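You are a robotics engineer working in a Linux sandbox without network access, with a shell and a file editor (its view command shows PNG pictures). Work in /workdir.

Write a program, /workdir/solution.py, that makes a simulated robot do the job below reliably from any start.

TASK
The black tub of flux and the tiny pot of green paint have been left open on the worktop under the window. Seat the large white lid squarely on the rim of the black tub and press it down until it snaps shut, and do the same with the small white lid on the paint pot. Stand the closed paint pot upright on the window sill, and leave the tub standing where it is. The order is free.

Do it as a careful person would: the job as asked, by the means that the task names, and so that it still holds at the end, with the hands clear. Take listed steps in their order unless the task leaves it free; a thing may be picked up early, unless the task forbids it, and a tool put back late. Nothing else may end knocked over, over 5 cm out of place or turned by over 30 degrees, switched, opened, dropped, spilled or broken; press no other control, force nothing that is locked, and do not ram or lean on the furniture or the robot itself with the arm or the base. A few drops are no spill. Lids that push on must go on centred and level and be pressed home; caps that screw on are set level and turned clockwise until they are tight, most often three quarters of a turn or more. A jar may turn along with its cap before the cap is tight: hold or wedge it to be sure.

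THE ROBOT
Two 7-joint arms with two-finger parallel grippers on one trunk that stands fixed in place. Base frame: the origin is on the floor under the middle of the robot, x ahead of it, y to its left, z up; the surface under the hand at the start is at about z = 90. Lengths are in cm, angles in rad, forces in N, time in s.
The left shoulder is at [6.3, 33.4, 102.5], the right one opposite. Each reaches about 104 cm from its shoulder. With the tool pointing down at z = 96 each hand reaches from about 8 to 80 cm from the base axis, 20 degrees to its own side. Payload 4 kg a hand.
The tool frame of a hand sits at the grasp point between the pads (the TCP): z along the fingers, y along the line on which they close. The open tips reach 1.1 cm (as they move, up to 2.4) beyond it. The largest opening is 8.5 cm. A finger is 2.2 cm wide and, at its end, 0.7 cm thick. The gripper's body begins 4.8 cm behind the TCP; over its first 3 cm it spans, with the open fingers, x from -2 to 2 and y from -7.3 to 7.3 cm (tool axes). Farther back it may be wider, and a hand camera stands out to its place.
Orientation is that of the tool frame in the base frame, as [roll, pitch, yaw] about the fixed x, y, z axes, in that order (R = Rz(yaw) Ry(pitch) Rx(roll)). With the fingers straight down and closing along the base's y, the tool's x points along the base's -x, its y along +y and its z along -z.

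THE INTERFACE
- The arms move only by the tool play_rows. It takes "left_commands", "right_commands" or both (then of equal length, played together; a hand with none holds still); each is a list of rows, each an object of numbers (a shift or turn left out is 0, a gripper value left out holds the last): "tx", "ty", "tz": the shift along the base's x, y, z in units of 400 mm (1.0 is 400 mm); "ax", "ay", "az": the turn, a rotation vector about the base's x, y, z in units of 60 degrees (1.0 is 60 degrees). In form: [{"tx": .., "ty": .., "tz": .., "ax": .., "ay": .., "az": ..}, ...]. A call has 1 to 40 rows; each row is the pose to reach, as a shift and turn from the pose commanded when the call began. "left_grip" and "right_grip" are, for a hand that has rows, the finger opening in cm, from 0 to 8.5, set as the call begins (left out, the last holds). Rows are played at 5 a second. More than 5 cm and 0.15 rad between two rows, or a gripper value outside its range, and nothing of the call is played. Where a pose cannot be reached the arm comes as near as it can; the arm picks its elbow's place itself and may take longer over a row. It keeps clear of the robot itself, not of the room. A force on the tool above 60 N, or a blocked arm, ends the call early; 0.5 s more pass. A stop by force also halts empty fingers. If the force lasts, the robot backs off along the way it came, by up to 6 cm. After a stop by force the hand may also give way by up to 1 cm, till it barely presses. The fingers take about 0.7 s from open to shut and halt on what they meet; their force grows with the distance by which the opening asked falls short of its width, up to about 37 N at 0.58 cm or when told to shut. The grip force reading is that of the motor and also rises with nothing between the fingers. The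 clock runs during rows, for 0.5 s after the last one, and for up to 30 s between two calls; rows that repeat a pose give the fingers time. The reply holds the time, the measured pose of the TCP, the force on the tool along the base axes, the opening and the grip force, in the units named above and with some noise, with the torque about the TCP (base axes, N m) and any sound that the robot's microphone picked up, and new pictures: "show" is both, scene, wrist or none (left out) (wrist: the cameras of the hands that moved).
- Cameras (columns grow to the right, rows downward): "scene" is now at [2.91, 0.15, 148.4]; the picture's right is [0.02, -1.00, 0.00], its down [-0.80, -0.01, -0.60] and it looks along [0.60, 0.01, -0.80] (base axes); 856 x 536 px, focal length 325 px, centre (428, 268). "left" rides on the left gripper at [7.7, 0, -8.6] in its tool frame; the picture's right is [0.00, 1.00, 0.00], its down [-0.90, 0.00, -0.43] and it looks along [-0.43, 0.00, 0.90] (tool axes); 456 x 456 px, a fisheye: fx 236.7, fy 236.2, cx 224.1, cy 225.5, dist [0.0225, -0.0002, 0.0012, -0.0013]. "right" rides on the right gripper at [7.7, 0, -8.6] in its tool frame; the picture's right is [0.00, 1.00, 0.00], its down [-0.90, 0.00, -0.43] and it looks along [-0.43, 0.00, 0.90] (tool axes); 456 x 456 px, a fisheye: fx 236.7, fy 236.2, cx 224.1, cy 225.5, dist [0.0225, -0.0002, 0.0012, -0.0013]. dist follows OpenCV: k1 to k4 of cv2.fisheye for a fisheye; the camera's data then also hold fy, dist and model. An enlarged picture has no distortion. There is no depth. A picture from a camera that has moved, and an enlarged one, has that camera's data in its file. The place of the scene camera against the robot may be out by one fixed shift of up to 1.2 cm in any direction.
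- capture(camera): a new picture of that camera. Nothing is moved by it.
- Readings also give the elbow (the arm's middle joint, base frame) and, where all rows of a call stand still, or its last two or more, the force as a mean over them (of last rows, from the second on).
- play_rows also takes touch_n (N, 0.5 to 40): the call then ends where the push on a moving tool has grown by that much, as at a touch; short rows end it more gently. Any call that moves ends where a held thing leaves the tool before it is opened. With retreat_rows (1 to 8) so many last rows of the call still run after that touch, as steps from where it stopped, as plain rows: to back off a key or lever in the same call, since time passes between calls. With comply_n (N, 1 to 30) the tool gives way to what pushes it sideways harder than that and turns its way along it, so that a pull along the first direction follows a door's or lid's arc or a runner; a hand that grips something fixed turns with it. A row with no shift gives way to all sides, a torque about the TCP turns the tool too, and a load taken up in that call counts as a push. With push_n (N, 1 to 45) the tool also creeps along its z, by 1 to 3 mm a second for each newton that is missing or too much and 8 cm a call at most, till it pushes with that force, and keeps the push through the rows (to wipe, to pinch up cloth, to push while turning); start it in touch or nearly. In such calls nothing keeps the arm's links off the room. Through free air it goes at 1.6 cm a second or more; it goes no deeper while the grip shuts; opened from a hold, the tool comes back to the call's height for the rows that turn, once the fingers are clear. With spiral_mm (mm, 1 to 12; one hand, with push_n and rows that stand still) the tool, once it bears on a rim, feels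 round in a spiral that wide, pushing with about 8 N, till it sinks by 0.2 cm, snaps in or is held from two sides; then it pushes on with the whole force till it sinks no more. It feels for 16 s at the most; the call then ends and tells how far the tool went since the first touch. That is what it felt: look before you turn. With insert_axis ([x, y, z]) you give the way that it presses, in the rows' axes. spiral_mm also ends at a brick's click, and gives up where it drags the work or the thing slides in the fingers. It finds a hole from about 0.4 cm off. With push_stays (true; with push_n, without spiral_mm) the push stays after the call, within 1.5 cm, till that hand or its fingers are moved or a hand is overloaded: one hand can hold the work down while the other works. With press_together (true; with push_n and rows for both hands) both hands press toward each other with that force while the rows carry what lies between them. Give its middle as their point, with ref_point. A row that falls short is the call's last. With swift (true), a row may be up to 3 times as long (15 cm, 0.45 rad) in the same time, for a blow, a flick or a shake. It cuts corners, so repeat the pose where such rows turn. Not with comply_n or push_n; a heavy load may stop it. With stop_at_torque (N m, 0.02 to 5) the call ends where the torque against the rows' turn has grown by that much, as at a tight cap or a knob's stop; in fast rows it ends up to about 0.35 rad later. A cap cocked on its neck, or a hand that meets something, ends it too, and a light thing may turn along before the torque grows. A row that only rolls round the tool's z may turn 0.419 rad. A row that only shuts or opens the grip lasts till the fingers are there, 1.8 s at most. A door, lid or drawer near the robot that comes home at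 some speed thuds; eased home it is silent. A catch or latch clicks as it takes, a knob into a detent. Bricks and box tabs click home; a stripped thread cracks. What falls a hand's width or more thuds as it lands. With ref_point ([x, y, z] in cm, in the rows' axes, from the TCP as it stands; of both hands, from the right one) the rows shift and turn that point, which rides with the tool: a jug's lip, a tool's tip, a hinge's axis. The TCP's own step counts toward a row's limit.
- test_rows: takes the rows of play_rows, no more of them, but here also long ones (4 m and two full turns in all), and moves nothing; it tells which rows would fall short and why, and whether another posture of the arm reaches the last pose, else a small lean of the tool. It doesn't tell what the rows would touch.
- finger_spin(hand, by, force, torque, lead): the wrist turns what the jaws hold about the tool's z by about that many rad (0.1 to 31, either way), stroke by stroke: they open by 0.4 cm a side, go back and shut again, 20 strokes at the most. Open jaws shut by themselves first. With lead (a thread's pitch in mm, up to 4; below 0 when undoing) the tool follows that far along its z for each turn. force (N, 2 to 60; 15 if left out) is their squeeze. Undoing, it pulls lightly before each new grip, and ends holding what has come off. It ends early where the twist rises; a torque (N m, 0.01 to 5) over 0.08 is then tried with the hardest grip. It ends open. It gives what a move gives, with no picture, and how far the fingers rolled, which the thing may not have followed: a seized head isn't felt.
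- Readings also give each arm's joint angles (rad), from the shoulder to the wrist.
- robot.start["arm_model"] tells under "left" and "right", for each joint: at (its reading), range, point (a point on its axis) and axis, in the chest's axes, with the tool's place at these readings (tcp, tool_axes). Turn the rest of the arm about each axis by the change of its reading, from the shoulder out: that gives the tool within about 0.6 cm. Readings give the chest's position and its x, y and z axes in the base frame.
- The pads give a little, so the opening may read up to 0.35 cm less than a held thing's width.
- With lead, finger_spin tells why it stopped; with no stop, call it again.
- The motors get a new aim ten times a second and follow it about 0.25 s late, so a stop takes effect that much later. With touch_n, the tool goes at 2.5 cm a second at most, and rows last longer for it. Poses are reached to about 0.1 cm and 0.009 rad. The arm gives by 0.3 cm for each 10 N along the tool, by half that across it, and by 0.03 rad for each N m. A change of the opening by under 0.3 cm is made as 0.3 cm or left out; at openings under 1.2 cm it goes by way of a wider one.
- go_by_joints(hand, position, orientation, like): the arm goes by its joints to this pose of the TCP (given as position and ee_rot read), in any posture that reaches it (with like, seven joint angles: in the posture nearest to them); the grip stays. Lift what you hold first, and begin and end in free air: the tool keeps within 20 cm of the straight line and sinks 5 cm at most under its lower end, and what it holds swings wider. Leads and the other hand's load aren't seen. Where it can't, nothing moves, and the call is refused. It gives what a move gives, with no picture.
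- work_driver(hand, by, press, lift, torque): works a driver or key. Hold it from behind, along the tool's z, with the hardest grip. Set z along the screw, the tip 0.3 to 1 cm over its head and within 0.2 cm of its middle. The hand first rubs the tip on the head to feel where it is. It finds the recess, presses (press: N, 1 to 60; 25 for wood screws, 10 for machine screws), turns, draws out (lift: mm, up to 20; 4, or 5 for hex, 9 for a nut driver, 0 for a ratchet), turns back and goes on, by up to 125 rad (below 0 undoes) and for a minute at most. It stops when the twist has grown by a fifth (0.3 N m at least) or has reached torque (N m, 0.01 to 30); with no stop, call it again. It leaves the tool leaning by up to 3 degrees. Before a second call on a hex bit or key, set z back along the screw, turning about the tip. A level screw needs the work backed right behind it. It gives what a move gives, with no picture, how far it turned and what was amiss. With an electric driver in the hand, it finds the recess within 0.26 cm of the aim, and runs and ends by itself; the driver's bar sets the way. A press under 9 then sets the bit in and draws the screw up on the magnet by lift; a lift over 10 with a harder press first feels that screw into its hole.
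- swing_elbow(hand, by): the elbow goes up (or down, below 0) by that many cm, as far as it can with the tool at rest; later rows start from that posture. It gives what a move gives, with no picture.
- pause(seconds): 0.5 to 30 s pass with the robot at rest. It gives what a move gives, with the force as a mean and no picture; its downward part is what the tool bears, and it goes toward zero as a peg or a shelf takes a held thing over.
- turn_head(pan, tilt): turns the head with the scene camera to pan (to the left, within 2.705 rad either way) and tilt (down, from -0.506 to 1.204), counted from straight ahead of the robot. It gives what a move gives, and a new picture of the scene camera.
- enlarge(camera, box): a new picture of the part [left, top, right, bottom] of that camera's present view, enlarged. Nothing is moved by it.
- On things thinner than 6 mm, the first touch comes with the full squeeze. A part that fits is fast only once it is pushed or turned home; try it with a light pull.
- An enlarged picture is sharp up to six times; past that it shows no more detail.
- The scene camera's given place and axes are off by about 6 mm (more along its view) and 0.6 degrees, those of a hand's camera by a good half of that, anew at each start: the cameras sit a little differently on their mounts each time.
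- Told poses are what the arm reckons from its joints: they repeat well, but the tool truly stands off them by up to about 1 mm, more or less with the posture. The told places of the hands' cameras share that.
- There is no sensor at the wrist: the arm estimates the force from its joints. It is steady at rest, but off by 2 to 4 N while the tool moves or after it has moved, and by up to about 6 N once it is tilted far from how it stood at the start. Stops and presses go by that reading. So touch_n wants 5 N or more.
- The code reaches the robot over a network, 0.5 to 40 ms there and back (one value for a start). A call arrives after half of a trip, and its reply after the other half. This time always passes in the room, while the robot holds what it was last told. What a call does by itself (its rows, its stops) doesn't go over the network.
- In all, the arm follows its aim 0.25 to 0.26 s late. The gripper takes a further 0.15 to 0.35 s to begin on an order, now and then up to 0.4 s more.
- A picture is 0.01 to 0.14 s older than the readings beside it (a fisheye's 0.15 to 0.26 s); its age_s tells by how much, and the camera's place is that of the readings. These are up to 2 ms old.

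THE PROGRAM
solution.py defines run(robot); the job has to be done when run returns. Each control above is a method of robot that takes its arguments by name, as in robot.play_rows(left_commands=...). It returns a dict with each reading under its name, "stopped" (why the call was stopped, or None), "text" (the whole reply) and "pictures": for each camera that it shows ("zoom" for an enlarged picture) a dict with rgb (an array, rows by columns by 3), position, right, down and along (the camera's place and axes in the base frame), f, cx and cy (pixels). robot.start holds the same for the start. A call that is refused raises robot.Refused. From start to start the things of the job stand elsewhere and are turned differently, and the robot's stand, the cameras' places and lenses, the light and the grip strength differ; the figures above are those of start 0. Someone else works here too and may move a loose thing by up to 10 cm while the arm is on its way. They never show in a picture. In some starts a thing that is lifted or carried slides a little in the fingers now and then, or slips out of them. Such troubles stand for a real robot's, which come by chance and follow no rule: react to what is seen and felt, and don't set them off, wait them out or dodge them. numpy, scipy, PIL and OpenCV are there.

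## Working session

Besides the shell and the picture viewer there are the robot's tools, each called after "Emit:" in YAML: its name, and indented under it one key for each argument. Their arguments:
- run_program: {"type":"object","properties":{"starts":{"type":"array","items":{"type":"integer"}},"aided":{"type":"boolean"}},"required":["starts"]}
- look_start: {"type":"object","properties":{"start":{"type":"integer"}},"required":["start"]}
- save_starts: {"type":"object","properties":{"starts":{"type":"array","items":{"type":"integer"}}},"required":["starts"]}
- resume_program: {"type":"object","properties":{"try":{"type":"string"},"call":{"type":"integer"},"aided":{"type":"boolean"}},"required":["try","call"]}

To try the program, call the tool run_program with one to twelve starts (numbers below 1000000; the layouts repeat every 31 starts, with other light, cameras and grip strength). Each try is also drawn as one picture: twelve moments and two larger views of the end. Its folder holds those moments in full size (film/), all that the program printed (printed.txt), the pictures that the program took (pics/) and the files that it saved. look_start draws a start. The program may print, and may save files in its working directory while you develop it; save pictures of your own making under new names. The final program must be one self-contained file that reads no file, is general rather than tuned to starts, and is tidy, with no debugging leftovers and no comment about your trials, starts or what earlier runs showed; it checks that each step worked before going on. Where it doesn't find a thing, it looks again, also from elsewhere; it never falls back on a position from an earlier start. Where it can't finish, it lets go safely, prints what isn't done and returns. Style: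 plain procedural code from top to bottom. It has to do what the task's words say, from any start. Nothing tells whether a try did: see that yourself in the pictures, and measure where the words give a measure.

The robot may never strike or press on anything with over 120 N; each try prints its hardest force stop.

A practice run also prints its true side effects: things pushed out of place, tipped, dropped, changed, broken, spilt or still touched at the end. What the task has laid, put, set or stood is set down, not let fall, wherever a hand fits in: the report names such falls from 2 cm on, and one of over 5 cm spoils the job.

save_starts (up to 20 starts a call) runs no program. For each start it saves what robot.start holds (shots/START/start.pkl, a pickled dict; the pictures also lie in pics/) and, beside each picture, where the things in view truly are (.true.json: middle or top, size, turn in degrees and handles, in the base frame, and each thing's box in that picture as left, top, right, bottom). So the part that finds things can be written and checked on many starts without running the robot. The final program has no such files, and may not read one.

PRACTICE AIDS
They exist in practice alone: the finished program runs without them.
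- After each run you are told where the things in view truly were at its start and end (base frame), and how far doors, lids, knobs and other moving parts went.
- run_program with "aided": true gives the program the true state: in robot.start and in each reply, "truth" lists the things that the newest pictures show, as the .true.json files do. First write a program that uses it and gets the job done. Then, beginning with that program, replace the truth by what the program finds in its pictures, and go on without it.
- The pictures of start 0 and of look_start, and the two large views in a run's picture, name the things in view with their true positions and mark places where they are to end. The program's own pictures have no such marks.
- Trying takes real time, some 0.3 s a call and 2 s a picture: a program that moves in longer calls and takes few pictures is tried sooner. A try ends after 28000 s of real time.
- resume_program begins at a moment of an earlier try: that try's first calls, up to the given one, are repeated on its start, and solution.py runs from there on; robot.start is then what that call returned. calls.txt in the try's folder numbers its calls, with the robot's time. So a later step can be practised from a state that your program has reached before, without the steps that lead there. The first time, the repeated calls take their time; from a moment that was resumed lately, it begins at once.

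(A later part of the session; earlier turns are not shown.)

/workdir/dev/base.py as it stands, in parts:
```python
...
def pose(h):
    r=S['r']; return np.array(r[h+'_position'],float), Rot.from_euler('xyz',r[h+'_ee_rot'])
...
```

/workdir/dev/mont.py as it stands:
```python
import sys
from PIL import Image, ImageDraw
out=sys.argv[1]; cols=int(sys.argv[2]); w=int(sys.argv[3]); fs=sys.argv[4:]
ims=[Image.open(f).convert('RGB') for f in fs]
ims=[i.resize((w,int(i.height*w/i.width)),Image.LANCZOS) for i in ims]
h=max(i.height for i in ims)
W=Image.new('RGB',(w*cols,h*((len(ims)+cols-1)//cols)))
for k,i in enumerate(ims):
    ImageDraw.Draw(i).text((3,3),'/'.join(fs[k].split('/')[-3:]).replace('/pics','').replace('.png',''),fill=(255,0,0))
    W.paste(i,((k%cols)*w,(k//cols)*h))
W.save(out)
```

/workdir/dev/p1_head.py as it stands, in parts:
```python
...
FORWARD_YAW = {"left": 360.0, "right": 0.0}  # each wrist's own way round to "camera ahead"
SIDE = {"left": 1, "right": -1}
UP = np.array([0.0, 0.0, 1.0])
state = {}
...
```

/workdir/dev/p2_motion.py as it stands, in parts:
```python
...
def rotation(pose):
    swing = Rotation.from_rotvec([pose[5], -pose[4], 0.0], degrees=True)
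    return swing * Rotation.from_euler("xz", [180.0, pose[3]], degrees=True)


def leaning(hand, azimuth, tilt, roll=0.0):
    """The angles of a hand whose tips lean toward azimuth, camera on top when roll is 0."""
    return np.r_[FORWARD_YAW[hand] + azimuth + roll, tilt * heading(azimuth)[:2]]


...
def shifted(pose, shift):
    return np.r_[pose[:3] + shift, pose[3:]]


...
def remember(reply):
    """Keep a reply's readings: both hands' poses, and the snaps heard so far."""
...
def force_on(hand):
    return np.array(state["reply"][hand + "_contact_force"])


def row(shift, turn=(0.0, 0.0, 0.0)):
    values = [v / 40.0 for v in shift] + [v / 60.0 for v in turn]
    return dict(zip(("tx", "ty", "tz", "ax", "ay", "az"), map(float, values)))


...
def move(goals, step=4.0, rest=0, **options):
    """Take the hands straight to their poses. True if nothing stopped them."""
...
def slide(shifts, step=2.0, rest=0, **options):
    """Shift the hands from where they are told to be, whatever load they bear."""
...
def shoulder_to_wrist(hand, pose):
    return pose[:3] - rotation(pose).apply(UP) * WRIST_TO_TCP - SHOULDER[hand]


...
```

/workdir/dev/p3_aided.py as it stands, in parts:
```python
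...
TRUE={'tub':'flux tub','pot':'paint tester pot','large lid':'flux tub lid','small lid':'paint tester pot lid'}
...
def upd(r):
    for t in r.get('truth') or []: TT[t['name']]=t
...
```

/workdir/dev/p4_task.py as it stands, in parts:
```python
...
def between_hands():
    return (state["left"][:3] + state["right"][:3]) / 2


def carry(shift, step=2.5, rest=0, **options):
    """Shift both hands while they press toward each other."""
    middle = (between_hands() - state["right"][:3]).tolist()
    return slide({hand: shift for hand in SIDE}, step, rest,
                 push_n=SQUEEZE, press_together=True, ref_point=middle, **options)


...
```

Emit:
run_program:
  starts: [0,1,8,17]
  aided: true

```text
start 0: the program ran to its end; ended at 166 s after 101 calls; force stops 0; side effects: none; picture: runs/009_start0/film.png
truly, at the start (base frame, cm): flux tub middle [41.7, -14.1, 95.6], turned 125.0 degrees; paint tester pot middle [66.9, -28.5, 92.6], turned 8.0 degrees; garden window sill top [83.0, -7.5, 99.6], turned -90.0 degrees; flux tub lid middle [46.0, 15.0, 90.6], turned -90.0 degrees; paint tester pot lid middle [46.0, -32.0, 90.6], turned -90.0 degrees
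truly, at the end (base frame, cm): flux tub middle [41.5, -14.4, 95.6], turned 124.0 degrees; paint tester pot middle [81.6, -29.5, 102.2], turned 6.0 degrees; garden window sill top [83.0, -7.5, 99.6], turned -90.0 degrees; mug middle [34.4, 56.7, 94.5], turned 110.0 degrees
 tilt 0 near [ 66.9 -28.5  95.2]
measure small lid  [ 46.  -32.   91.2] tilt 0 near [ 46.  -32.   91.2]
measure small lid  [ 46.  -32.   91.2] tilt 0 near [ 46.  -32.   91.2]
measure pot  [ 66.9 -28.5  95.2] tilt 0 near [ 66.9 -28.5  95.2]
measure small lid held [ 66.9 -28.5  97.4] tilt 0 near [ 66.89 -28.48  97.41]
measure small lid  [ 66.9 -28.5  95.6] tilt 0 near [ 66.9 -28.5  95.6]
  t 43.8 ["stopped in row 8 (right hand): the force on the tool changed by as much as was asked; the commanded pose now lies on the row's line, as far along as t"]
touched small lid at 95.63 right 4.622769958300641 5
  t 48.9 ['heard: snap']
pressed small lid 16 [-3.8 -0.5 15.7] None True
measure small lid  [ 66.9 -28.5  95.5] tilt 0 near [ 66.9 -28.5  95.5]
measure small lid held [ 66.9 -28.4  97.4] tilt 0 near [ 66.9 -28.5  97.5]
measure small lid held [ 81.5 -29.5 107. ] tilt 0 near [ 81.5 -29.5 107.1]
  t 68.9 ["stopped in row 11 (right hand): the force on the tool changed by as much as was asked; the commanded pose now lies on the row's line, as far along as "]
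measure small lid  [ 81.6 -29.4 105.1] tilt 0 near [ 81.6 -29.4 105.1]
measure tub  [ 41.7 -14.1 101.2] tilt 0 near [ 41.7 -14.1 101.2]
measure large lid  [46.  15.  91.2] tilt 0 near [46.  15.  91.2]
pinch plan (0.0, 0, 20)
hover t 96.4 lid [46.0, 15.0, 90.6] 0 -90.0 tub [41.7, -14.1, 95.6] mid [46.5  14.99 96.75] sep 17.40 [ 0.  -1.3 -0.7] [ 1.6  0.4 -3.1] None
pinched t 102.0 lid [46.1, 14.9, 90.6] 0 -89.0 tub [41.7, -14.1, 95.6] mid [46.46 14.93 92.68] sep 13.29 [0.2 8.4 1.8] [-0.1 -8.2 -0.9] None
lifted t 103.4 lid [46.1, 14.9, 92.5] 0 -89.0 tub [41.7, -14.1, 95.6] mid [46.43 14.9  94.62] sep 13.29 [ 0.2  7.6 -0.6] [ 2.5 -9.3 -2.4] None
  t 108.4 ['heard: thud']
over t 108.4 lid [43.6, 4.7, 90.6] 0 -91.0 tub [41.7, -14.1, 95.6] mid [ 42.14 -14.16 105.62] sep 10.03 [-1.6  6.3  0.7] [ 2.  -4.9 -2.1] None
above t 111.2 lid [43.6, 4.7, 90.6] 0 -91.0 tub [41.7, -14.1, 95.6] mid [ 42.16 -14.11 104.4 ] sep 9.93 [-0.5  8.2  0.8] [ 1.8 -8.9 -0.2] None
down t 113.3 lid [43.6, 4.7, 90.6] 0 -91.0 tub [41.7, -14.1, 95.6] mid [ 42.14 -14.12 103.54] sep 9.95 [-2.9  7.6  8.4] [-1.2 -8.4 12.2] None
measure large lid  [43.6  4.7 91.2] tilt 0 near [43.6  4.7 91.2]
  t 140.6 ["stopped in row 8 (left hand): the force on the tool changed by as much as was asked; the commanded pose now lies on the row's line, as far along as th"]
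touched large lid at 91.17 left -37.57601472337245 5
pressed large lid 45 [-4.1  5.1 44.9] None False

start 1: the program ran to its end; ended at 32 s after 22 calls; force stops 0; side effects: none; picture: runs/009_start1/film.png
truly, at the start (base frame, cm): flux tub middle [61.6, -4.4, 95.6], turned 144.0 degrees; paint tester pot middle [75.7, -6.8, 92.6], turned 106.0 degrees; garden window sill top [88.0, -7.5, 99.6], turned -90.0 degrees; flux tub lid middle [51.0, 15.0, 90.6], turned -90.0 degrees; paint tester pot lid middle [51.0, -32.0, 90.6], turned -90.0 degrees
truly, at the end (base frame, cm): flux tub middle [61.6, -4.4, 95.6], turned 144.0 degrees; paint tester pot middle [75.7, -6.8, 92.6], turned 106.0 degrees; garden window sill top [88.0, -7.5, 99.6], turned -90.0 degrees; paint tester pot lid middle [62.3, -19.0, 90.6], turned -96.0 degrees; mug middle [39.4, 56.7, 94.5], turned 110.0 degrees; flux tub lid middle [51.0, 15.0, 90.6], turned -90.0 degrees; stubby screwdriver middle [84.5, 13.0, 101.2], turned -85.0 degrees; masking tape middle [87.8, -46.0, 101.9], turned -90.0 degrees
measure small lid  [ 51.  -32.   91.2] tilt 0 near [ 51.  -32.   91.2]
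measure small lid  [ 51.  -32.   91.2] tilt 0 near [ 51.  -32.   91.2]
measure small lid  [ 51.  -32.   91.2] tilt 0 near [ 51.  -32.   91.2]
measure pot  [75.7 -6.8 95.2] tilt 0 near [75.7 -6.8 95.2]
measure small lid  [ 51.  -32.   91.2] tilt 0 near [ 51.  -32.   91.2]
measure small lid  [ 51.  -32.   91.2] tilt 0 near [ 51.  -32.   91.2]
  t 32.2 ['stopped in row 8 (right hand): the held thing left the tool; the commanded pose is now the measured one']
Not done: the right hand did not get to where it was sent

start 8: the program ran to its end; ended at 18 s after 10 calls; force stops 0; side effects: none; picture: runs/009_start8/film.png
truly, at the start (base frame, cm): flux tub middle [78.5, 16.2, 95.6], turned 66.0 degrees; paint tester pot middle [76.6, -2.6, 92.6], turned 93.0 degrees; garden window sill top [93.0, -2.5, 99.6], turned -90.0 degrees; flux tub lid middle [56.0, 20.0, 90.6], turned -90.0 degrees; paint tester pot lid middle [56.0, -27.0, 90.6], turned -90.0 degrees
truly, at the end (base frame, cm): flux tub middle [78.5, 16.2, 95.6], turned 66.0 degrees; paint tester pot middle [76.6, -2.6, 92.6], turned 93.0 degrees; garden window sill top [93.0, -2.5, 99.6], turned -90.0 degrees; stubby screwdriver middle [89.5, 18.0, 101.2], turned -85.0 degrees; paint tester pot lid middle [56.0, -27.0, 90.6], turned -90.0 degrees; flux tub lid middle [56.0, 20.0, 90.6], turned -90.0 degrees; mug middle [44.4, 61.7, 94.5], turned 110.0 degrees; masking tape middle [92.8, -41.0, 101.9], turned -90.0 degrees; crumpled rag middle [97.4, 29.1, 103.8]
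measure small lid  [ 56.  -27.   91.2] tilt 0 near [ 56.  -27.   91.2]
measure small lid  [ 56.  -27.   91.2] tilt 0 near [ 56.  -27.   91.2]
measure small lid  [ 56.  -27.   91.2] tilt 0 near [ 56.  -27.   91.2]
  t 16.9 ['right hand out of reach, approached as far as the arm can: row 8 (row 8: joint 1 at its end (1 is at the shoulder); short by 1.5 cm and 0.017 rad)']
  t 17.6 ['right hand out of reach, approached as far as the arm can: row 1 (row 1: joint 1 at its end (1 is at the shoulder); short by 1.4 cm and 0.017 rad)']
Not done: the right hand did not get to where it was sent

start 17: the program ran to its end; ended at 27 s after 18 calls; force stops 0; side effects: none; picture: runs/009_start17/film.png
truly, at the start (base frame, cm): flux tub middle [53.4, 5.9, 95.6], turned -2.0 degrees; paint tester pot middle [65.8, -13.4, 92.6], turned -164.0 degrees; garden window sill top [88.0, -2.5, 99.6], turned -90.0 degrees; paint tester pot lid middle [51.0, -27.0, 90.6], turned -90.0 degrees; flux tub lid middle [51.0, 20.0, 90.6], turned -90.0 degrees
truly, at the end (base frame, cm): flux tub middle [53.4, 5.9, 95.6], turned -2.0 degrees; paint tester pot middle [65.8, -13.4, 92.6], turned -164.0 degrees; garden window sill top [88.0, -2.5, 99.6], turned -90.0 degrees; paint tester pot lid middle [55.9, -19.9, 90.6], turned -85.0 degrees; mug middle [39.4, 61.7, 94.5], turned 110.0 degrees; flux tub lid middle [51.0, 20.0, 90.6], turned -90.0 degrees; masking tape middle [87.8, -41.0, 101.9], turned -90.0 degrees; stubby screwdriver middle [84.5, 18.0, 101.2], turned -85.0 degrees
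measure small lid  [ 51.  -27.   91.2] tilt 0 near [ 51.  -27.   91.2]
measure small lid  [ 51.  -27.   91.2] tilt 0 near [ 51.  -27.   91.2]
measure small lid  [ 51.  -27.   91.2] tilt 0 near [ 51.  -27.   91.2]
measure pot  [ 65.8 -13.4  95.2] tilt 0 near [ 65.8 -13.4  95.2]
measure small lid  [ 51.  -27.   91.2] tilt 0 near [ 51.  -27.   91.2]
measure small lid  [ 51.  -27.   91.2] tilt 0 near [ 51.  -27.   91.2]
  t 26.6 ['stopped in row 6 (right hand): the held thing left the tool; the commanded pose is now the measured one']
Not done: the right hand did not get to where it was sent
```

```bash
cd /workdir; cat runs/009_start17/calls.txt | tail -8 | tr '\n' ';'; echo; tail -7 runs/009_start1/calls.txt| tr '\n' ';'; echo; grep -n "" runs/009_start0/calls.txt | sed -n 62,76p | tr '\n' ';'; python3 dev/mont.py /tmp/a.png 4 400 runs/009_start0/pics/*zoom.png
```

```text
11 19.1 s play_rows;12 19.1 s enlarge;13 20.5 s play_rows;14 20.5 s enlarge;15 22.2 s play_rows;16 24.0 s play_rows;17 25.1 s play_rows;18 26.6 s play_rows;
16 25.0 s play_rows;17 25.0 s enlarge;18 26.7 s play_rows;19 28.4 s play_rows;20 29.5 s play_rows;21 30.2 s play_rows;22 32.2 s play_rows;
62:62 99.9 s play_rows;63:63 102.0 s play_rows;64:64 103.4 s play_rows;65:65 103.4 s enlarge;66:66 103.5 s enlarge;67:67 103.5 s capture;68:68 105.1 s play_rows;69:69 108.4 s play_rows;70:70 108.4 s enlarge;71:71 108.5 s enlarge;72:72 108.5 s capture;73:73 110.1 s play_rows;74:74 111.2 s play_rows;75:75 113.3 s play_rows;76:76 115.4 s play_rows;
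```

View /tmp/a.png

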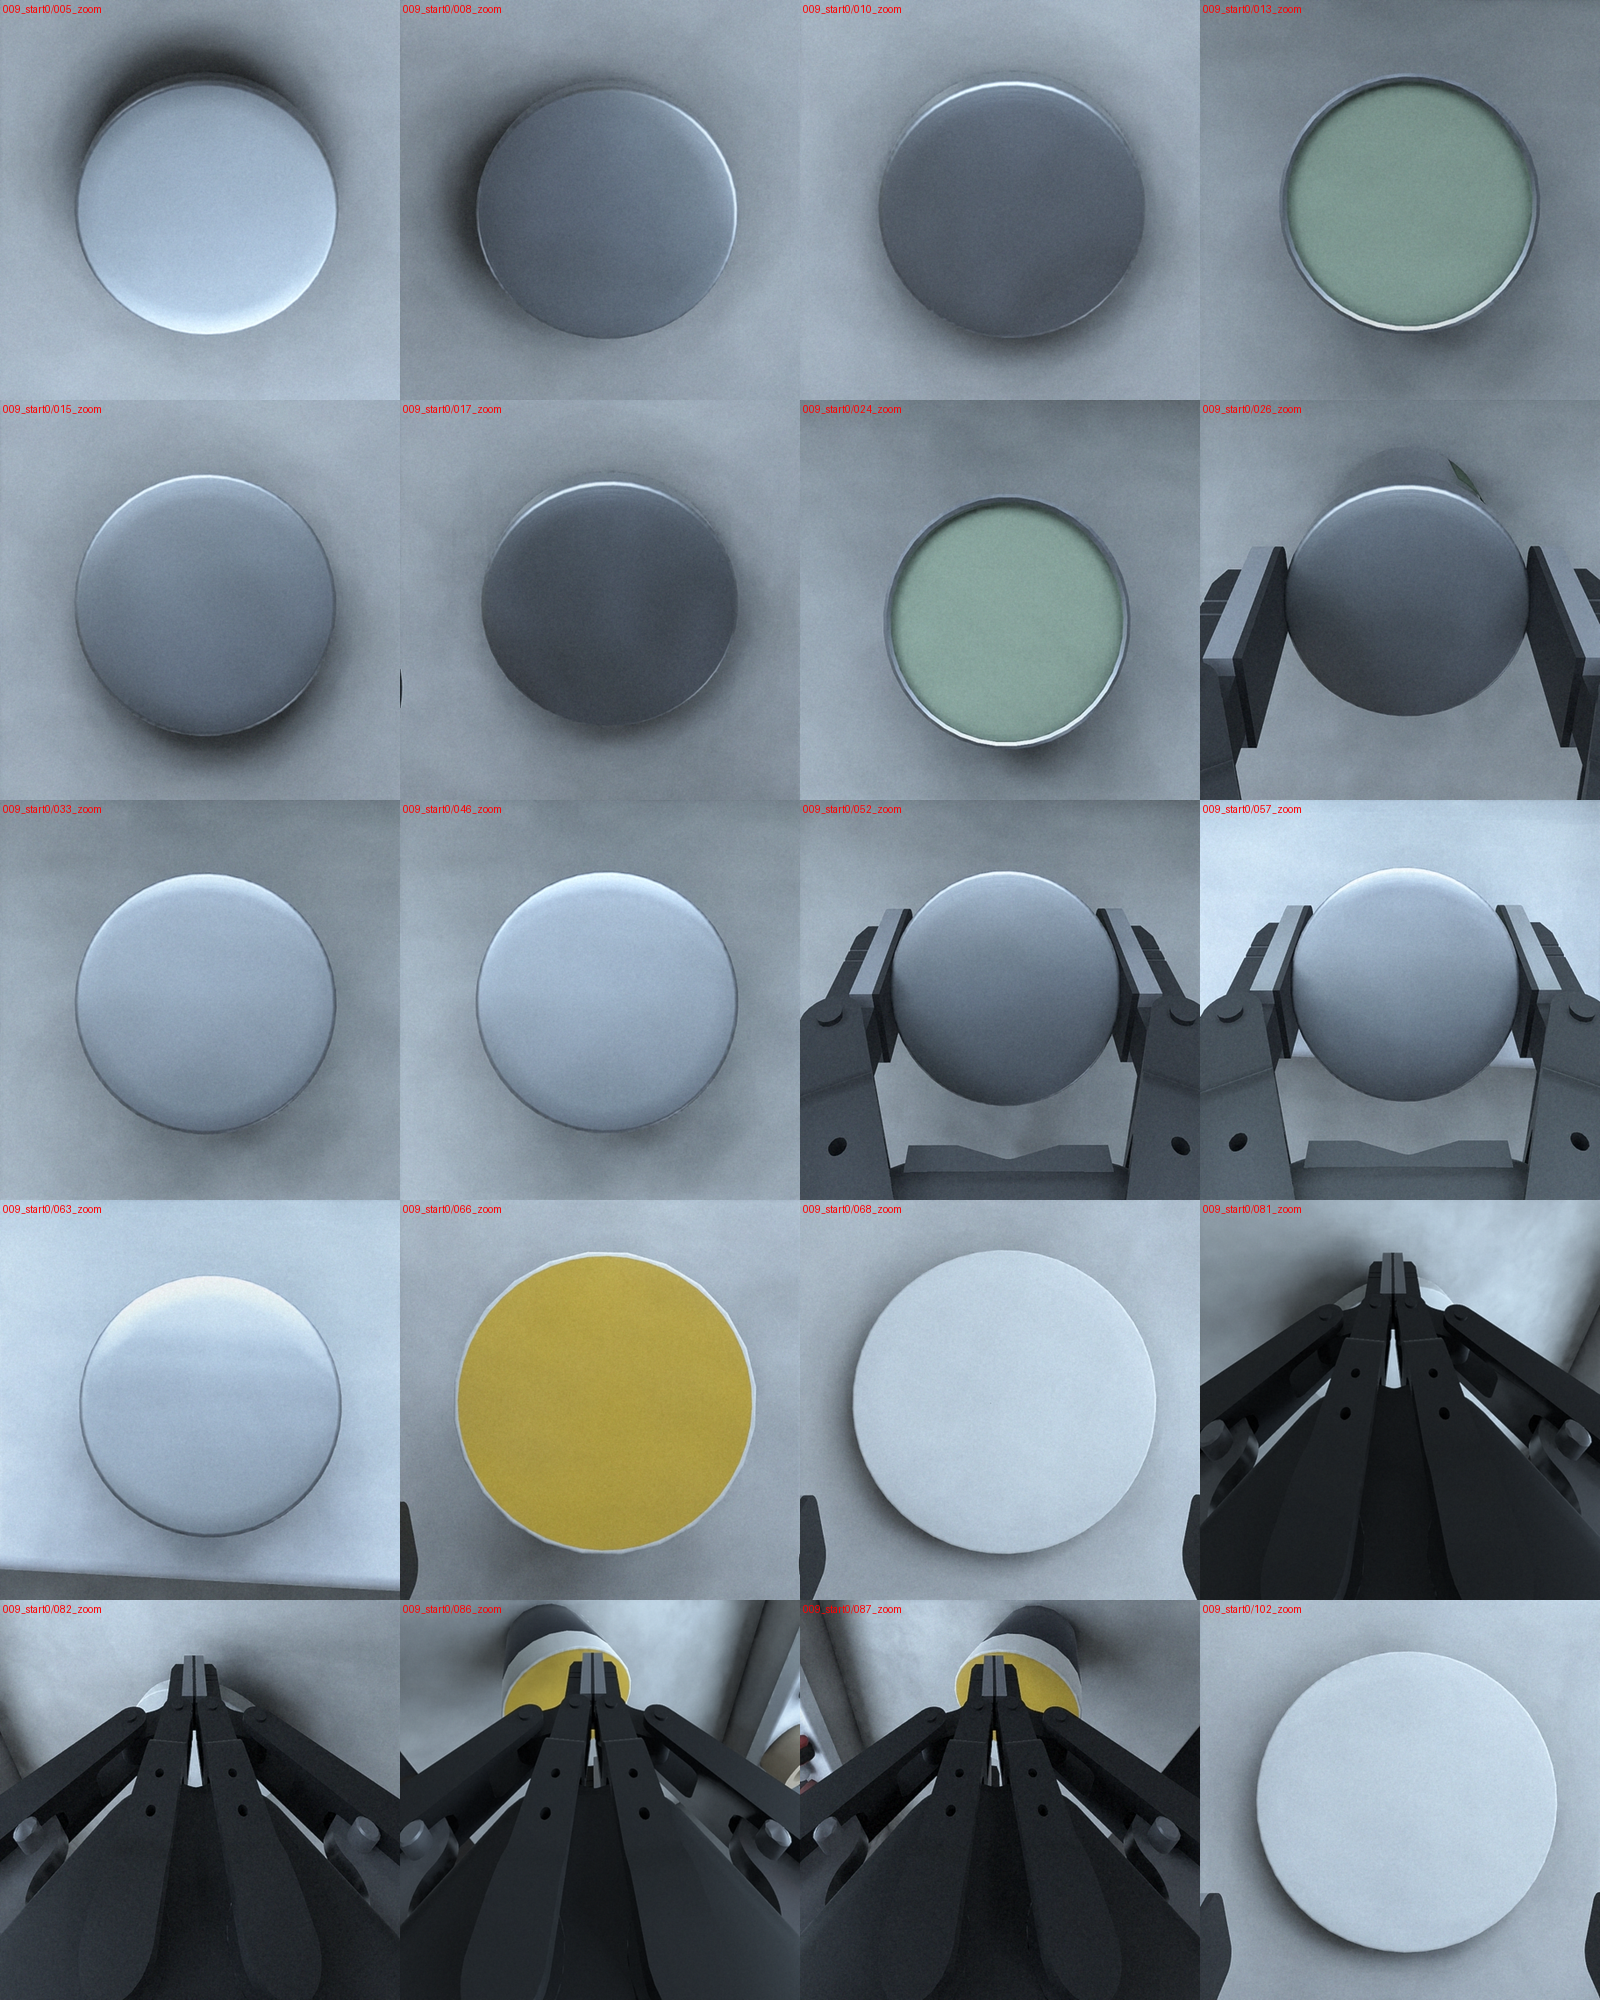

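```bash
cd /workdir; cat > dev/exp.py <<'EOF'
def begin(robot,yl=180.,yr=0.):
    state.clear()
    state.update(robot=robot, snaps=0, yaw={"left": yl, "right": yr}, tops={}, sill=np.inf)
    remember(robot.start); upd(robot.start)
def rel(name,hand='right'):
    t=TT[TRUE[name]]; r=state['reply']
    print('t',r['t'],'in tool',np.round(rotation(state[hand]).inv().apply(np.array(t['centre'])-state[hand][:3]),2),'at',t['centre'],'tilt',t['tilt'],'w',r[hand+'_gripper_width'],r[hand+'_gripper_force'],np.round(state[hand],1))
EOF
cat dev/p1_head.py dev/p2_motion.py dev/p4_task.py dev/p3_aided.py dev/exp.py > solution.py; cat >> solution.py <<'EOF'
def run(robot):
    begin(robot)
    upd(robot.capture(camera='right'))
    rel('small lid')
    for i in range(5):
        slide({'right':0.5*UP},step=1.0); rel('small lid')
    for i in range(10):
        slide({'right':np.array([1.2,1.2,0.6])},step=2.0); rel('small lid')
    for i in range(6):
        slide({'right':np.array([-12,-12,0.])*(-1)**i},step=3.0); rel('small lid')
EOF
```

```text
(no output)
```

Emit:
resume_program:
  try: "runs/009_start17"
  call: 16
  aided: true

```text
start 17: the program ran to its end; ended at 47 s after 22 calls; force stops 0; side effects: none; picture: runs/010_start17/film.png
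truly, at the start (base frame, cm): flux tub middle [53.4, 5.9, 95.6], turned -2.0 degrees; paint tester pot middle [65.8, -13.4, 92.6], turned -164.0 degrees; garden window sill top [88.0, -2.5, 99.6], turned -90.0 degrees; paint tester pot lid middle [51.0, -27.0, 90.6], turned -90.0 degrees; flux tub lid middle [51.0, 20.0, 90.6], turned -90.0 degrees
truly, at the end (base frame, cm): flux tub middle [53.4, 5.9, 95.6], turned -2.0 degrees; paint tester pot middle [65.8, -13.4, 92.6], turned -164.0 degrees; garden window sill top [88.0, -2.5, 99.6], turned -90.0 degrees; paint tester pot lid middle [56.1, -23.1, 90.6], turned -98.0 degrees; mug middle [39.4, 61.7, 94.5], turned 110.0 degrees; masking tape middle [87.8, -41.0, 101.9], turned -90.0 degrees; flux tub lid middle [51.0, 20.0, 90.6], turned -90.0 degrees; stubby screwdriver middle [84.5, 18.0, 101.2], turned -85.0 degrees
  -0.05  1.82] at [51.0, -26.9, 91.0] tilt 0 w 5.68 25.1 [ 50.8 -27.   92.8   8.5  14.9   2.2]
t 25.4 in tool [-0.33 -0.07  1.77] at [51.0, -26.9, 91.6] tilt 0 w 5.68 25.5 [ 50.9 -27.   93.4   8.4  14.9   2.1]
t 26.2 in tool [-0.28 -0.06  1.83] at [51.0, -26.9, 92.0] tilt 0 w 5.68 25.5 [ 50.8 -27.   93.8   8.5  14.7   2.2]
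t 26.9 in tool [-0.34 -0.05  1.8 ] at [50.9, -26.9, 92.5] tilt 0 w 5.68 25.3 [ 50.8 -27.   94.3   8.5  14.9   2.2]
t 27.6 in tool [-0.3  -0.06  1.76] at [51.0, -26.9, 93.1] tilt 0 w 5.68 25.5 [ 50.8 -27.   94.9   8.5  14.9   2.2]
t 28.3 in tool [-0.28 -0.03  1.8 ] at [52.2, -25.7, 93.7] tilt 0 w 5.68 25.3 [ 52.  -25.8  95.5   8.5  14.7   2.2]
t 29.0 in tool [-0.27  0.03  1.73] at [53.4, -24.5, 94.3] tilt 0 w 5.68 25.5 [ 53.2 -24.5  96.    8.5  14.7   2.1]
t 29.8 in tool [-0.35 -0.03  1.81] at [54.6, -23.3, 94.8] tilt 0 w 5.68 25.6 [ 54.5 -23.4  96.6   8.5  14.7   2.2]
t 30.5 in tool [-1.16  0.66  5.52] at [56.0, -22.8, 91.6] tilt 21 w 5.45 1.4 [ 55.6 -22.2  97.2   8.5  14.7   2.2]
  t 31.0 ['stopped in row 1 (right hand): the held thing left the tool; the commanded pose is now the measured one']
t 31.0 in tool [-1.72  1.21  6.53] at [56.1, -23.1, 90.6] tilt 0 w 4.84 0.1 [ 55.9 -21.9  97.4   8.5  14.7   2.2]
t 31.9 in tool [-3.2   2.25  6.72] at [56.1, -23.1, 90.6] tilt 0 w 4.87 0.2 [ 57.1 -20.7  97.9   8.5  14.6   2.1]
t 32.6 in tool [-4.67  3.17  6.97] at [56.1, -23.1, 90.6] tilt 0 w 4.87 0.0 [ 58.3 -19.6  98.5   8.5  14.7   2.1]
t 33.3 in tool [-6.16  4.21  7.21] at [56.1, -23.1, 90.6] tilt 0 w 4.87 0.1 [ 59.6 -18.3  99.1   8.5  14.6   2.1]
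t 34.0 in tool [-7.57  5.18  7.47] at [56.1, -23.1, 90.6] tilt 0 w 4.87 0.1 [ 60.7 -17.2  99.8   8.5  14.6   2.1]
t 34.8 in tool [-9.14  6.24  7.71] at [56.1, -23.1, 90.6] tilt 0 w 4.87 0.1 [ 62.  -15.9 100.4   8.5  14.7   2.1]
t 36.5 in tool [ 4.07 -3.83 11.23] at [56.1, -23.1, 90.6] tilt 0 w 4.87 0.0 [ 49.9 -27.9 100.4   8.5  14.9   2.3]
t 38.9 in tool [-9.04  6.25  7.67] at [56.1, -23.1, 90.6] tilt 0 w 4.87 0.0 [ 61.9 -15.9 100.3   8.5  14.7   2.2]
t 40.6 in tool [ 4.07 -3.85 11.26] at [56.1, -23.1, 90.6] tilt 0 w 4.87 0.0 [ 49.9 -27.9 100.4   8.5  14.9   2.3]
t 42.4 in tool [-9.13  6.2   7.71] at [56.1, -23.1, 90.6] tilt 0 w 4.87 0.2 [ 62.  -15.9 100.4   8.5  14.6   2.1]
t 44.8 in tool [ 4.13 -3.87 11.22] at [56.1, -23.1, 90.6] tilt 0 w 4.87 0.0 [ 49.9 -28.  100.4   8.5  14.7   2.2]
t 46.5 in tool [-9.17  6.29  7.69] at [56.1, -23.1, 90.6] tilt 0 w 4.87 0.0 [ 62.  -15.8 100.4   8.5  14.6   2.1]
```

```bash
cd /workdir; cat $(ls -d runs/*_start17 | tail -1)/printed.txt | cut -c1-200
```

```text
t 24.0 in tool [-0.29 -0.02  1.81] at [51.0, -26.9, 90.6] tilt 0 w 5.68 25.3 [ 50.8 -27.   92.4   8.5  14.9   2.2]
t 24.7 in tool [-0.3  -0.05  1.82] at [51.0, -26.9, 91.0] tilt 0 w 5.68 25.1 [ 50.8 -27.   92.8   8.5  14.9   2.2]
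t 25.4 in tool [-0.33 -0.07  1.77] at [51.0, -26.9, 91.6] tilt 0 w 5.68 25.5 [ 50.9 -27.   93.4   8.4  14.9   2.1]
t 26.2 in tool [-0.28 -0.06  1.83] at [51.0, -26.9, 92.0] tilt 0 w 5.68 25.5 [ 50.8 -27.   93.8   8.5  14.7   2.2]
t 26.9 in tool [-0.34 -0.05  1.8 ] at [50.9, -26.9, 92.5] tilt 0 w 5.68 25.3 [ 50.8 -27.   94.3   8.5  14.9   2.2]
t 27.6 in tool [-0.3  -0.06  1.76] at [51.0, -26.9, 93.1] tilt 0 w 5.68 25.5 [ 50.8 -27.   94.9   8.5  14.9   2.2]
t 28.3 in tool [-0.28 -0.03  1.8 ] at [52.2, -25.7, 93.7] tilt 0 w 5.68 25.3 [ 52.  -25.8  95.5   8.5  14.7   2.2]
t 29.0 in tool [-0.27  0.03  1.73] at [53.4, -24.5, 94.3] tilt 0 w 5.68 25.5 [ 53.2 -24.5  96.    8.5  14.7   2.1]
t 29.8 in tool [-0.35 -0.03  1.81] at [54.6, -23.3, 94.8] tilt 0 w 5.68 25.6 [ 54.5 -23.4  96.6   8.5  14.7   2.2]
t 30.5 in tool [-1.16  0.66  5.52] at [56.0, -22.8, 91.6] tilt 21 w 5.45 1.4 [ 55.6 -22.2  97.2   8.5  14.7   2.2]
  t 31.0 ['stopped in row 1 (right hand): the held thing left the tool; the commanded pose is now the measured one']
t 31.0 in tool [-1.72  1.21  6.53] at [56.1, -23.1, 90.6] tilt 0 w 4.84 0.1 [ 55.9 -21.9  97.4   8.5  14.7   2.2]
t 31.9 in tool [-3.2   2.25  6.72] at [56.1, -23.1, 90.6] tilt 0 w 4.87 0.2 [ 57.1 -20.7  97.9   8.5  14.6   2.1]
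t 32.6 in tool [-4.67  3.17  6.97] at [56.1, -23.1, 90.6] tilt 0 w 4.87 0.0 [ 58.3 -19.6  98.5   8.5  14.7   2.1]
t 33.3 in tool [-6.16  4.21  7.21] at [56.1, -23.1, 90.6] tilt 0 w 4.87 0.1 [ 59.6 -18.3  99.1   8.5  14.6   2.1]
t 34.0 in tool [-7.57  5.18  7.47] at [56.1, -23.1, 90.6] tilt 0 w 4.87 0.1 [ 60.7 -17.2  99.8   8.5  14.6   2.1]
t 34.8 in tool [-9.14  6.24  7.71] at [56.1, -23.1, 90.6] tilt 0 w 4.87 0.1 [ 62.  -15.9 100.4   8.5  14.7   2.1]
t 36.5 in tool [ 4.07 -3.83 11.23] at [56.1, -23.1, 90.6] tilt 0 w 4.87 0.0 [ 49.9 -27.9 100.4   8.5  14.9   2.3]
t 38.9 in tool [-9.04  6.25  7.67] at [56.1, -23.1, 90.6] tilt 0 w 4.87 0.0 [ 61.9 -15.9 100.3   8.5  14.7   2.2]
t 40.6 in tool [ 4.07 -3.85 11.26] at [56.1, -23.1, 90.6] tilt 0 w 4.87 0.0 [ 49.9 -27.9 100.4   8.5  14.9   2.3]
t 42.4 in tool [-9.13  6.2   7.71] at [56.1, -23.1, 90.6] tilt 0 w 4.87 0.2 [ 62.  -15.9 100.4   8.5  14.6   2.1]
t 44.8 in tool [ 4.13 -3.87 11.22] at [56.1, -23.1, 90.6] tilt 0 w 4.87 0.0 [ 49.9 -28.  100.4   8.5  14.7   2.2]
t 46.5 in tool [-9.17  6.29  7.69] at [56.1, -23.1, 90.6] tilt 0 w 4.87 0.0 [ 62.  -15.8 100.4   8.5  14.6   2.1]
```

```bash
cd /workdir; cat dev/p1_head.py dev/p2_motion.py dev/p4_task.py dev/p3_aided.py dev/exp.py > solution.py; cat >> solution.py <<'EOF'
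def js(h='right'):
    r=state['reply']; print(np.round(state[h],1),r[h+'_joint angles'],r[h+'_elbow'],'wrist dist %.1f'%np.linalg.norm(shoulder_to_wrist(h,state[h])))
def run(robot):
    begin(robot,180,30)
    js()
    for by in (-5,-5,-5,15,5,5):
        r=remember(robot.swing_elbow(hand='right',by=by)); print(by,[l for l in r['text'].split('\n') if not l.startswith(('t:','left','right_','chest','head'))]); js()
    move({'right':np.r_[60,-20,110,leaning('right',10,25)]}); js()
    move({'right':np.r_[78,14,108,leaning('right',35,45)]}); js()
    move({'right':np.r_[60,-20,110,leaning('right',10,25)]}); js()
    move({'right':np.r_[78,-35,108,leaning('right',0,35)]}); js()
    move({'right':np.r_[40,-35,100,leaning('right',0,15)]}); js()
    move({'right':np.r_[45,15,105,leaning('right',40,15)]}); js()
EOF
```

```text
(no output)
```

Emit:
resume_program:
  try: "runs/009_start8"
  call: 10

```text
start 8: the program ran to its end; ended at 39 s after 12 calls; force stops 0; side effects: none; picture: runs/011_start8/film.png
truly, at the start (base frame, cm): flux tub middle [78.5, 16.2, 95.6], turned 66.0 degrees; paint tester pot middle [76.6, -2.6, 92.6], turned 93.0 degrees; garden window sill top [93.0, -2.5, 99.6], turned -90.0 degrees; flux tub lid middle [56.0, 20.0, 90.6], turned -90.0 degrees; paint tester pot lid middle [56.0, -27.0, 90.6], turned -90.0 degrees
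truly, at the end (base frame, cm): flux tub middle [78.5, 16.2, 95.6], turned 66.0 degrees; paint tester pot middle [76.6, -2.6, 92.6], turned 93.0 degrees; flux tub lid middle [56.0, 20.0, 90.6], turned -90.0 degrees; mug middle [44.4, 61.7, 94.5], turned 110.0 degrees
[ 72.9  -5.2 101.3  22.7  22.6   9.3] [3.061, -1.08, 1.665, 0.981, 1.321, 1.396, -0.524] [42.8, -34.71, 122.9] wrist dist 65.4
-5 ['right hand out of reach, approached as far as the arm can: row 1']
[ 72.9  -5.1 101.3  22.7  22.5   9.4] [3.061, -1.124, 1.566, 0.981, 1.415, 1.45, -0.539] [43.6, -34.79, 121.21] wrist dist 65.4
-5 ['right hand out of reach, approached as far as the arm can: row 1']
[ 72.9  -5.1 101.3  22.7  22.5   9.4] [3.061, -1.124, 1.567, 0.981, 1.414, 1.45, -0.539] [43.6, -34.79, 121.21] wrist dist 65.4
-5 ['right hand out of reach, approached as far as the arm can: row 1']
[ 72.9  -5.1 101.3  22.7  22.5   9.4] [3.061, -1.124, 1.567, 0.981, 1.414, 1.45, -0.539] [43.6, -34.79, 121.21] wrist dist 65.4
15 ['right hand out of reach, approached as far as the arm can: row 1']
[ 72.9  -5.1 101.3  22.7  22.6   9.5] [3.061, -1.084, 1.658, 0.981, 1.328, 1.398, -0.527] [42.89, -34.72, 122.72] wrist dist 65.4
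5 ['right hand out of reach, approached as far as the arm can: row 1']
[ 72.9  -5.1 101.3  22.7  22.6   9.5] [3.061, -1.084, 1.656, 0.981, 1.33, 1.398, -0.527] [42.89, -34.72, 122.72] wrist dist 65.4
5 ['right hand out of reach, approached as far as the arm can: row 1']
[ 72.9  -5.1 101.3  22.7  22.5   9.4] [3.061, -1.084, 1.656, 0.981, 1.33, 1.398, -0.527] [42.89, -34.72, 122.72] wrist dist 65.4
[ 60.  -20.  110.   10.2  24.8   4.7] [2.539, -0.798, 1.421, 1.484, 1.121, 1.436, -0.827] [31.1, -48.89, 132.29] wrist dist 55.1
  t 26.6 ['right hand out of reach, approached as far as the arm can: row 7 (row 7: joint 1 at its end (1 is at the shoulder); short by 2.8 cm and 0.035 rad)']
[ 71.3   1.4 108.7  25.9  32.   17.7] [3.063, -0.983, 1.623, 1.096, 1.358, 1.243, -0.634] [40.7, -34.51, 126.32] wrist dist 63.4
[ 60.  -20.1 110.1  10.   24.9   4.7] [2.536, -0.791, 1.426, 1.485, 1.115, 1.429, -0.829] [30.8, -48.92, 132.51] wrist dist 55.2
[ 7.800e+01 -3.500e+01  1.079e+02 -1.000e-01  3.480e+01 -0.000e+00] [2.524, -0.986, 1.593, 1.148, 1.356, 1.272, -0.602] [35.0, -52.2, 126.2] wrist dist 62.3
[ 39.9 -35.1 100.    0.   15.2  -0.6] [1.857, -0.805, 1.089, 2.124, 0.929, 1.358, -1.033] [15.31, -61.41, 132.09] wrist dist 37.5
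[ 45.1  15.1 105.   40.   11.5   9.5] [1.185, 0.6, 0.536, 1.101, -0.286, 1.25, -0.016] [15.61, -10.91, 137.0] wrist dist 63.3
```

```bash
cd /workdir; cat $(ls -d runs/*_start8 | tail -1)/printed.txt | cut -c1-250
```

```text
[ 72.9  -5.2 101.3  22.7  22.6   9.3] [3.061, -1.08, 1.665, 0.981, 1.321, 1.396, -0.524] [42.8, -34.71, 122.9] wrist dist 65.4
-5 ['right hand out of reach, approached as far as the arm can: row 1']
[ 72.9  -5.1 101.3  22.7  22.5   9.4] [3.061, -1.124, 1.566, 0.981, 1.415, 1.45, -0.539] [43.6, -34.79, 121.21] wrist dist 65.4
-5 ['right hand out of reach, approached as far as the arm can: row 1']
[ 72.9  -5.1 101.3  22.7  22.5   9.4] [3.061, -1.124, 1.567, 0.981, 1.414, 1.45, -0.539] [43.6, -34.79, 121.21] wrist dist 65.4
-5 ['right hand out of reach, approached as far as the arm can: row 1']
[ 72.9  -5.1 101.3  22.7  22.5   9.4] [3.061, -1.124, 1.567, 0.981, 1.414, 1.45, -0.539] [43.6, -34.79, 121.21] wrist dist 65.4
15 ['right hand out of reach, approached as far as the arm can: row 1']
[ 72.9  -5.1 101.3  22.7  22.6   9.5] [3.061, -1.084, 1.658, 0.981, 1.328, 1.398, -0.527] [42.89, -34.72, 122.72] wrist dist 65.4
5 ['right hand out of reach, approached as far as the arm can: row 1']
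[ 72.9  -5.1 101.3  22.7  22.6   9.5] [3.061, -1.084, 1.656, 0.981, 1.33, 1.398, -0.527] [42.89, -34.72, 122.72] wrist dist 65.4
5 ['right hand out of reach, approached as far as the arm can: row 1']
[ 72.9  -5.1 101.3  22.7  22.5   9.4] [3.061, -1.084, 1.656, 0.981, 1.33, 1.398, -0.527] [42.89, -34.72, 122.72] wrist dist 65.4
[ 60.  -20.  110.   10.2  24.8   4.7] [2.539, -0.798, 1.421, 1.484, 1.121, 1.436, -0.827] [31.1, -48.89, 132.29] wrist dist 55.1
  t 26.6 ['right hand out of reach, approached as far as the arm can: row 7 (row 7: joint 1 at its end (1 is at the shoulder); short by 2.8 cm and 0.035 rad)']
[ 71.3   1.4 108.7  25.9  32.   17.7] [3.063, -0.983, 1.623, 1.096, 1.358, 1.243, -0.634] [40.7, -34.51, 126.32] wrist dist 63.4
[ 60.  -20.1 110.1  10.   24.9   4.7] [2.536, -0.791, 1.426, 1.485, 1.115, 1.429, -0.829] [30.8, -48.92, 132.51] wrist dist 55.2
[ 7.800e+01 -3.500e+01  1.079e+02 -1.000e-01  3.480e+01 -0.000e+00] [2.524, -0.986, 1.593, 1.148, 1.356, 1.272, -0.602] [35.0, -52.2, 126.2] wrist dist 62.3
[ 39.9 -35.1 100.    0.   15.2  -0.6] [1.857, -0.805, 1.089, 2.124, 0.929, 1.358, -1.033] [15.31, -61.41, 132.09] wrist dist 37.5
[ 45.1  15.1 105.   40.   11.5   9.5] [1.185, 0.6, 0.536, 1.101, -0.286, 1.25, -0.016] [15.61, -10.91, 137.0] wrist dist 63.3
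```

```bash
cd /workdir; cat dev/p1_head.py dev/p2_motion.py dev/p4_task.py dev/p3_aided.py dev/exp.py > solution.py; cat >> solution.py <<'EOF'
def js(h='right'):
    r=state['reply']; print(r['t'],np.round(state[h]).astype(int),r[h+'_joint angles'],r[h+'_elbow'],'wd %.0f'%np.linalg.norm(shoulder_to_wrist(h,state[h])))
def gbj(hand,pose):
    arm=shoulder_to_wrist(hand,pose); inward=-SIDE[hand]*np.arctan2(arm[1],arm[0])
    like=[inward,0.5,0,1.3,0,1.4,-SIDE[hand]*np.radians(pose[3]-FORWARD_YAW[hand])-inward]
    try:
        r=state['robot'].go_by_joints(hand=hand,position=pose[:3].tolist(),orientation=rotation(pose).as_euler('xyz').tolist(),like=[float(v) for v in like])
        state['yaw'][hand]=pose[3]; remember(r)
        print('gbj',np.round(like,2),[l for l in r['text'].split('\n') if not l.startswith(('t:','left','right_','chest','head','right joints'))])
    except state['robot'].Refused as e: print('refused',e)
    js(hand)
def run(robot):
    begin(robot,180,30)
    P=lambda x,y,z,a,t:np.r_[x,y,z,leaning('right',a,t)]
    move({'right':P(55,-25,118,10,10)}); js()
    gbj('right',P(55,-25,118,10,10))
    for k in range(2):
        for p in [P(78,14,108,35,45),P(46,-32,93,0,15),P(77,-3,97,20,25),P(38,-20,95,20,30),P(91,-20,105,10,45),P(36,-44,118,0,0),P(45,15,105,40,15),P(56,-43,97,-10,15),P(46,-32,100,0,25)]:
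            move({'right':shifted(p,8*UP) if p[0]<70 else shifted(p,np.array([-2,0,5]))}); js()
    rows=[row([30,45,8]),row([60,0,0])]
    print({k:v for k,v in robot.test_rows(right_commands=rows[:1]).items() if k!='truth'})
    print({k:v for k,v in robot.test_rows(right_commands=[row([5,5,5])],left_commands=[row([5,5,5])]).items() if k!='truth'})
EOF
```

```text
(no output)
```

Emit:
resume_program:
  try: "runs/009_start8"
  call: 10

```text
start 8: the program ran to its end; ended at 93 s after 22 calls; force stops 0; side effects: none; picture: runs/012_start8/film.png
truly, at the start (base frame, cm): flux tub middle [78.5, 16.2, 95.6], turned 66.0 degrees; paint tester pot middle [76.6, -2.6, 92.6], turned 93.0 degrees; garden window sill top [93.0, -2.5, 99.6], turned -90.0 degrees; flux tub lid middle [56.0, 20.0, 90.6], turned -90.0 degrees; paint tester pot lid middle [56.0, -27.0, 90.6], turned -90.0 degrees
truly, at the end (base frame, cm): flux tub middle [78.5, 16.2, 95.6], turned 66.0 degrees; paint tester pot middle [76.6, -2.6, 92.6], turned 93.0 degrees; garden window sill top [93.0, -2.5, 99.6], turned -90.0 degrees; paint tester pot lid middle [56.0, -27.0, 90.6], turned -90.0 degrees; mug middle [44.4, 61.7, 94.5], turned 110.0 degrees; flux tub lid middle [56.0, 20.0, 90.6], turned -90.0 degrees
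 0.815, 0.068, 0.794, -0.023, 1.098, -0.061] [33.91, -20.3, 131.31] wd 68
39.9 [ 38 -20 103  20  28  10] [0.449, -0.216, 0.033, 2.241, 0.068, 0.599, -0.112] [-1.9, -37.41, 143.62] wd 33
43.8 [ 89 -20 110  10  44   8] [0.222, 0.815, 0.211, 0.742, -0.243, 0.812, 0.133] [36.1, -26.79, 131.22] wd 68
48.2 [ 36 -44 126   0   0   0] [-0.049, 0.07, 0.349, 1.1, -0.024, 1.977, 0.384] [9.1, -33.7, 144.4] wd 63
52.9 [ 45  15 113  40  11  10] [0.84, 0.581, -0.173, 0.834, 0.164, 1.478, -0.265] [21.79, -16.21, 137.69] wd 67
57.1 [ 56 -43 105 -10  14  -3] [-0.059, 0.304, 0.19, 1.518, -0.077, 1.068, 0.084] [18.6, -34.3, 142.61] wd 54
59.4 [ 46 -32 108   0  25   0] [0.089, -0.084, 0.058, 1.923, 0.021, 0.862, -0.04] [2.49, -33.8, 144.4] wd 43
62.7 [ 76  14 113  35  37  26] [0.536, 0.855, -0.171, 0.567, 0.143, 0.944, -0.023] [33.5, -17.3, 130.22] wd 71
66.9 [ 46 -32 101   0  15   0] [0.024, 0.086, -0.003, 1.936, 0.01, 0.855, -0.031] [9.59, -33.51, 144.42] wd 42
70.4 [ 75  -3 102  20  24   9] [0.384, 0.819, -0.101, 0.796, 0.126, 1.093, -0.126] [34.6, -21.99, 131.31] wd 68
74.0 [ 38 -20 103  20  28  10] [0.269, -0.218, -0.106, 2.236, -0.019, 0.602, -0.014] [-2.73, -35.9, 143.59] wd 33
77.9 [ 89 -20 110  10  45   8] [0.164, 0.815, 0.049, 0.742, -0.077, 0.799, 0.063] [36.31, -28.5, 131.3] wd 68
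82.4 [ 36 -44 126   0   0   0] [-0.215, 0.07, 0.159, 1.098, -0.01, 1.974, 0.368] [8.78, -34.2, 144.38] wd 63
86.8 [ 45  15 113  40  11   9] [0.77, 0.604, -0.351, 0.81, 0.283, 1.508, -0.321] [23.41, -16.9, 137.22] wd 68
91.1 [ 56 -43 105 -10  15  -3] [-0.19, 0.3, 0.017, 1.522, -0.017, 1.058, 0.042] [18.11, -35.89, 142.69] wd 53
93.1 [ 46 -32 108   0  25   0] [-0.075, -0.077, -0.096, 1.916, 0.003, 0.867, -0.024] [2.7, -33.29, 144.39] wd 43
{'stopped': None, 'text': 'right hand would fall short: row 1 (row 1: joint 4 at its end (1 is at the shoulder); short by 11.9 cm and 0.0 rad; no clear posture reaches the last pose from here)', 'right hand would fall short': 'row 1 (row 1: joint 4 at its end (1 is at the shoulder); short by 11.9 cm and 0.0 rad; no clear posture reaches the last pose from here)', 'pictures': {}}
{'stopped': None, 'text': 'left hand would fall short: row 1 (row 1: joint 6, 7 at its end (1 is at the shoulder); short by 1.6 cm and 0.0 rad; another posture of the arm reaches the last pose)', 'left hand would fall short': 'row 1 (row 1: joint 6, 7 at its end (1 is at the shoulder); short by 1.6 cm and 0.0 rad; another posture of the arm reaches the last pose)', 'pictures': {}}
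```

```bash
cd /workdir; head -7 $(ls -d runs/*_start8 | tail -1)/printed.txt | cut -c1-250
```

```text
19.8 [ 55 -25 118  10  10   2] [2.594, -0.707, 1.464, 1.079, 0.885, 1.85, -0.548] [29.52, -46.01, 134.9] wd 64
gbj [0.17 0.5  0.   1.3  0.   1.4  0.  ] []
26.4 [ 55 -25 118  10  10   2] [0.267, 0.321, 0.173, 1.058, -0.063, 1.59, 0.058] [19.08, -29.99, 142.4] wd 64
29.3 [ 76  14 113  35  36  26] [0.59, 0.846, 0.033, 0.574, -0.063, 0.942, 0.051] [32.5, -15.9, 130.29] wd 71
33.6 [ 46 -32 101   0  15   0] [0.222, 0.079, 0.213, 1.939, -0.021, 0.859, 0.005] [9.5, -32.81, 144.4] wd 42
37.0 [ 75  -3 102  20  24   8] [0.445, 0.815, 0.068, 0.794, -0.023, 1.098, -0.061] [33.91, -20.3, 131.31] wd 68
39.9 [ 38 -20 103  20  28  10] [0.449, -0.216, 0.033, 2.241, 0.068, 0.599, -0.112] [-1.9, -37.41, 143.62] wd 33
```

```bash
cd /workdir; cat dev/p1_head.py dev/p2_motion.py dev/p4_task.py dev/p3_aided.py dev/exp.py > solution.py; cat >> solution.py <<'EOF'
def pk():
    t=TT['flux tub lid']; print('t',state['reply']['t'],'rel',np.round(np.array(t['centre'])-between_hands(),2),'tilt',t['tilt'],t['yaw'],'mid',np.round(between_hands(),1),'L-R',np.round(state['left'][:3]-state['right'][:3],2),force_on('left'),force_on('right'))
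def run(robot):
    global SQUEEZE
    begin(robot,450,-90); upd(robot.capture(camera='right'))
    SQUEEZE=12.
    pk(); carry(np.zeros(3),rest=4); pk()
    carry(10.8*UP,step=1.2); pk()
    for i in range(4):
        carry(np.array([-1,-7.,0]),step=1.2); pk()
    for i in range(4):
        carry(np.array([4,28.,0])*(-1)**i,step=1.2+0.6*i); pk()
EOF
```

```text
(no output)
```

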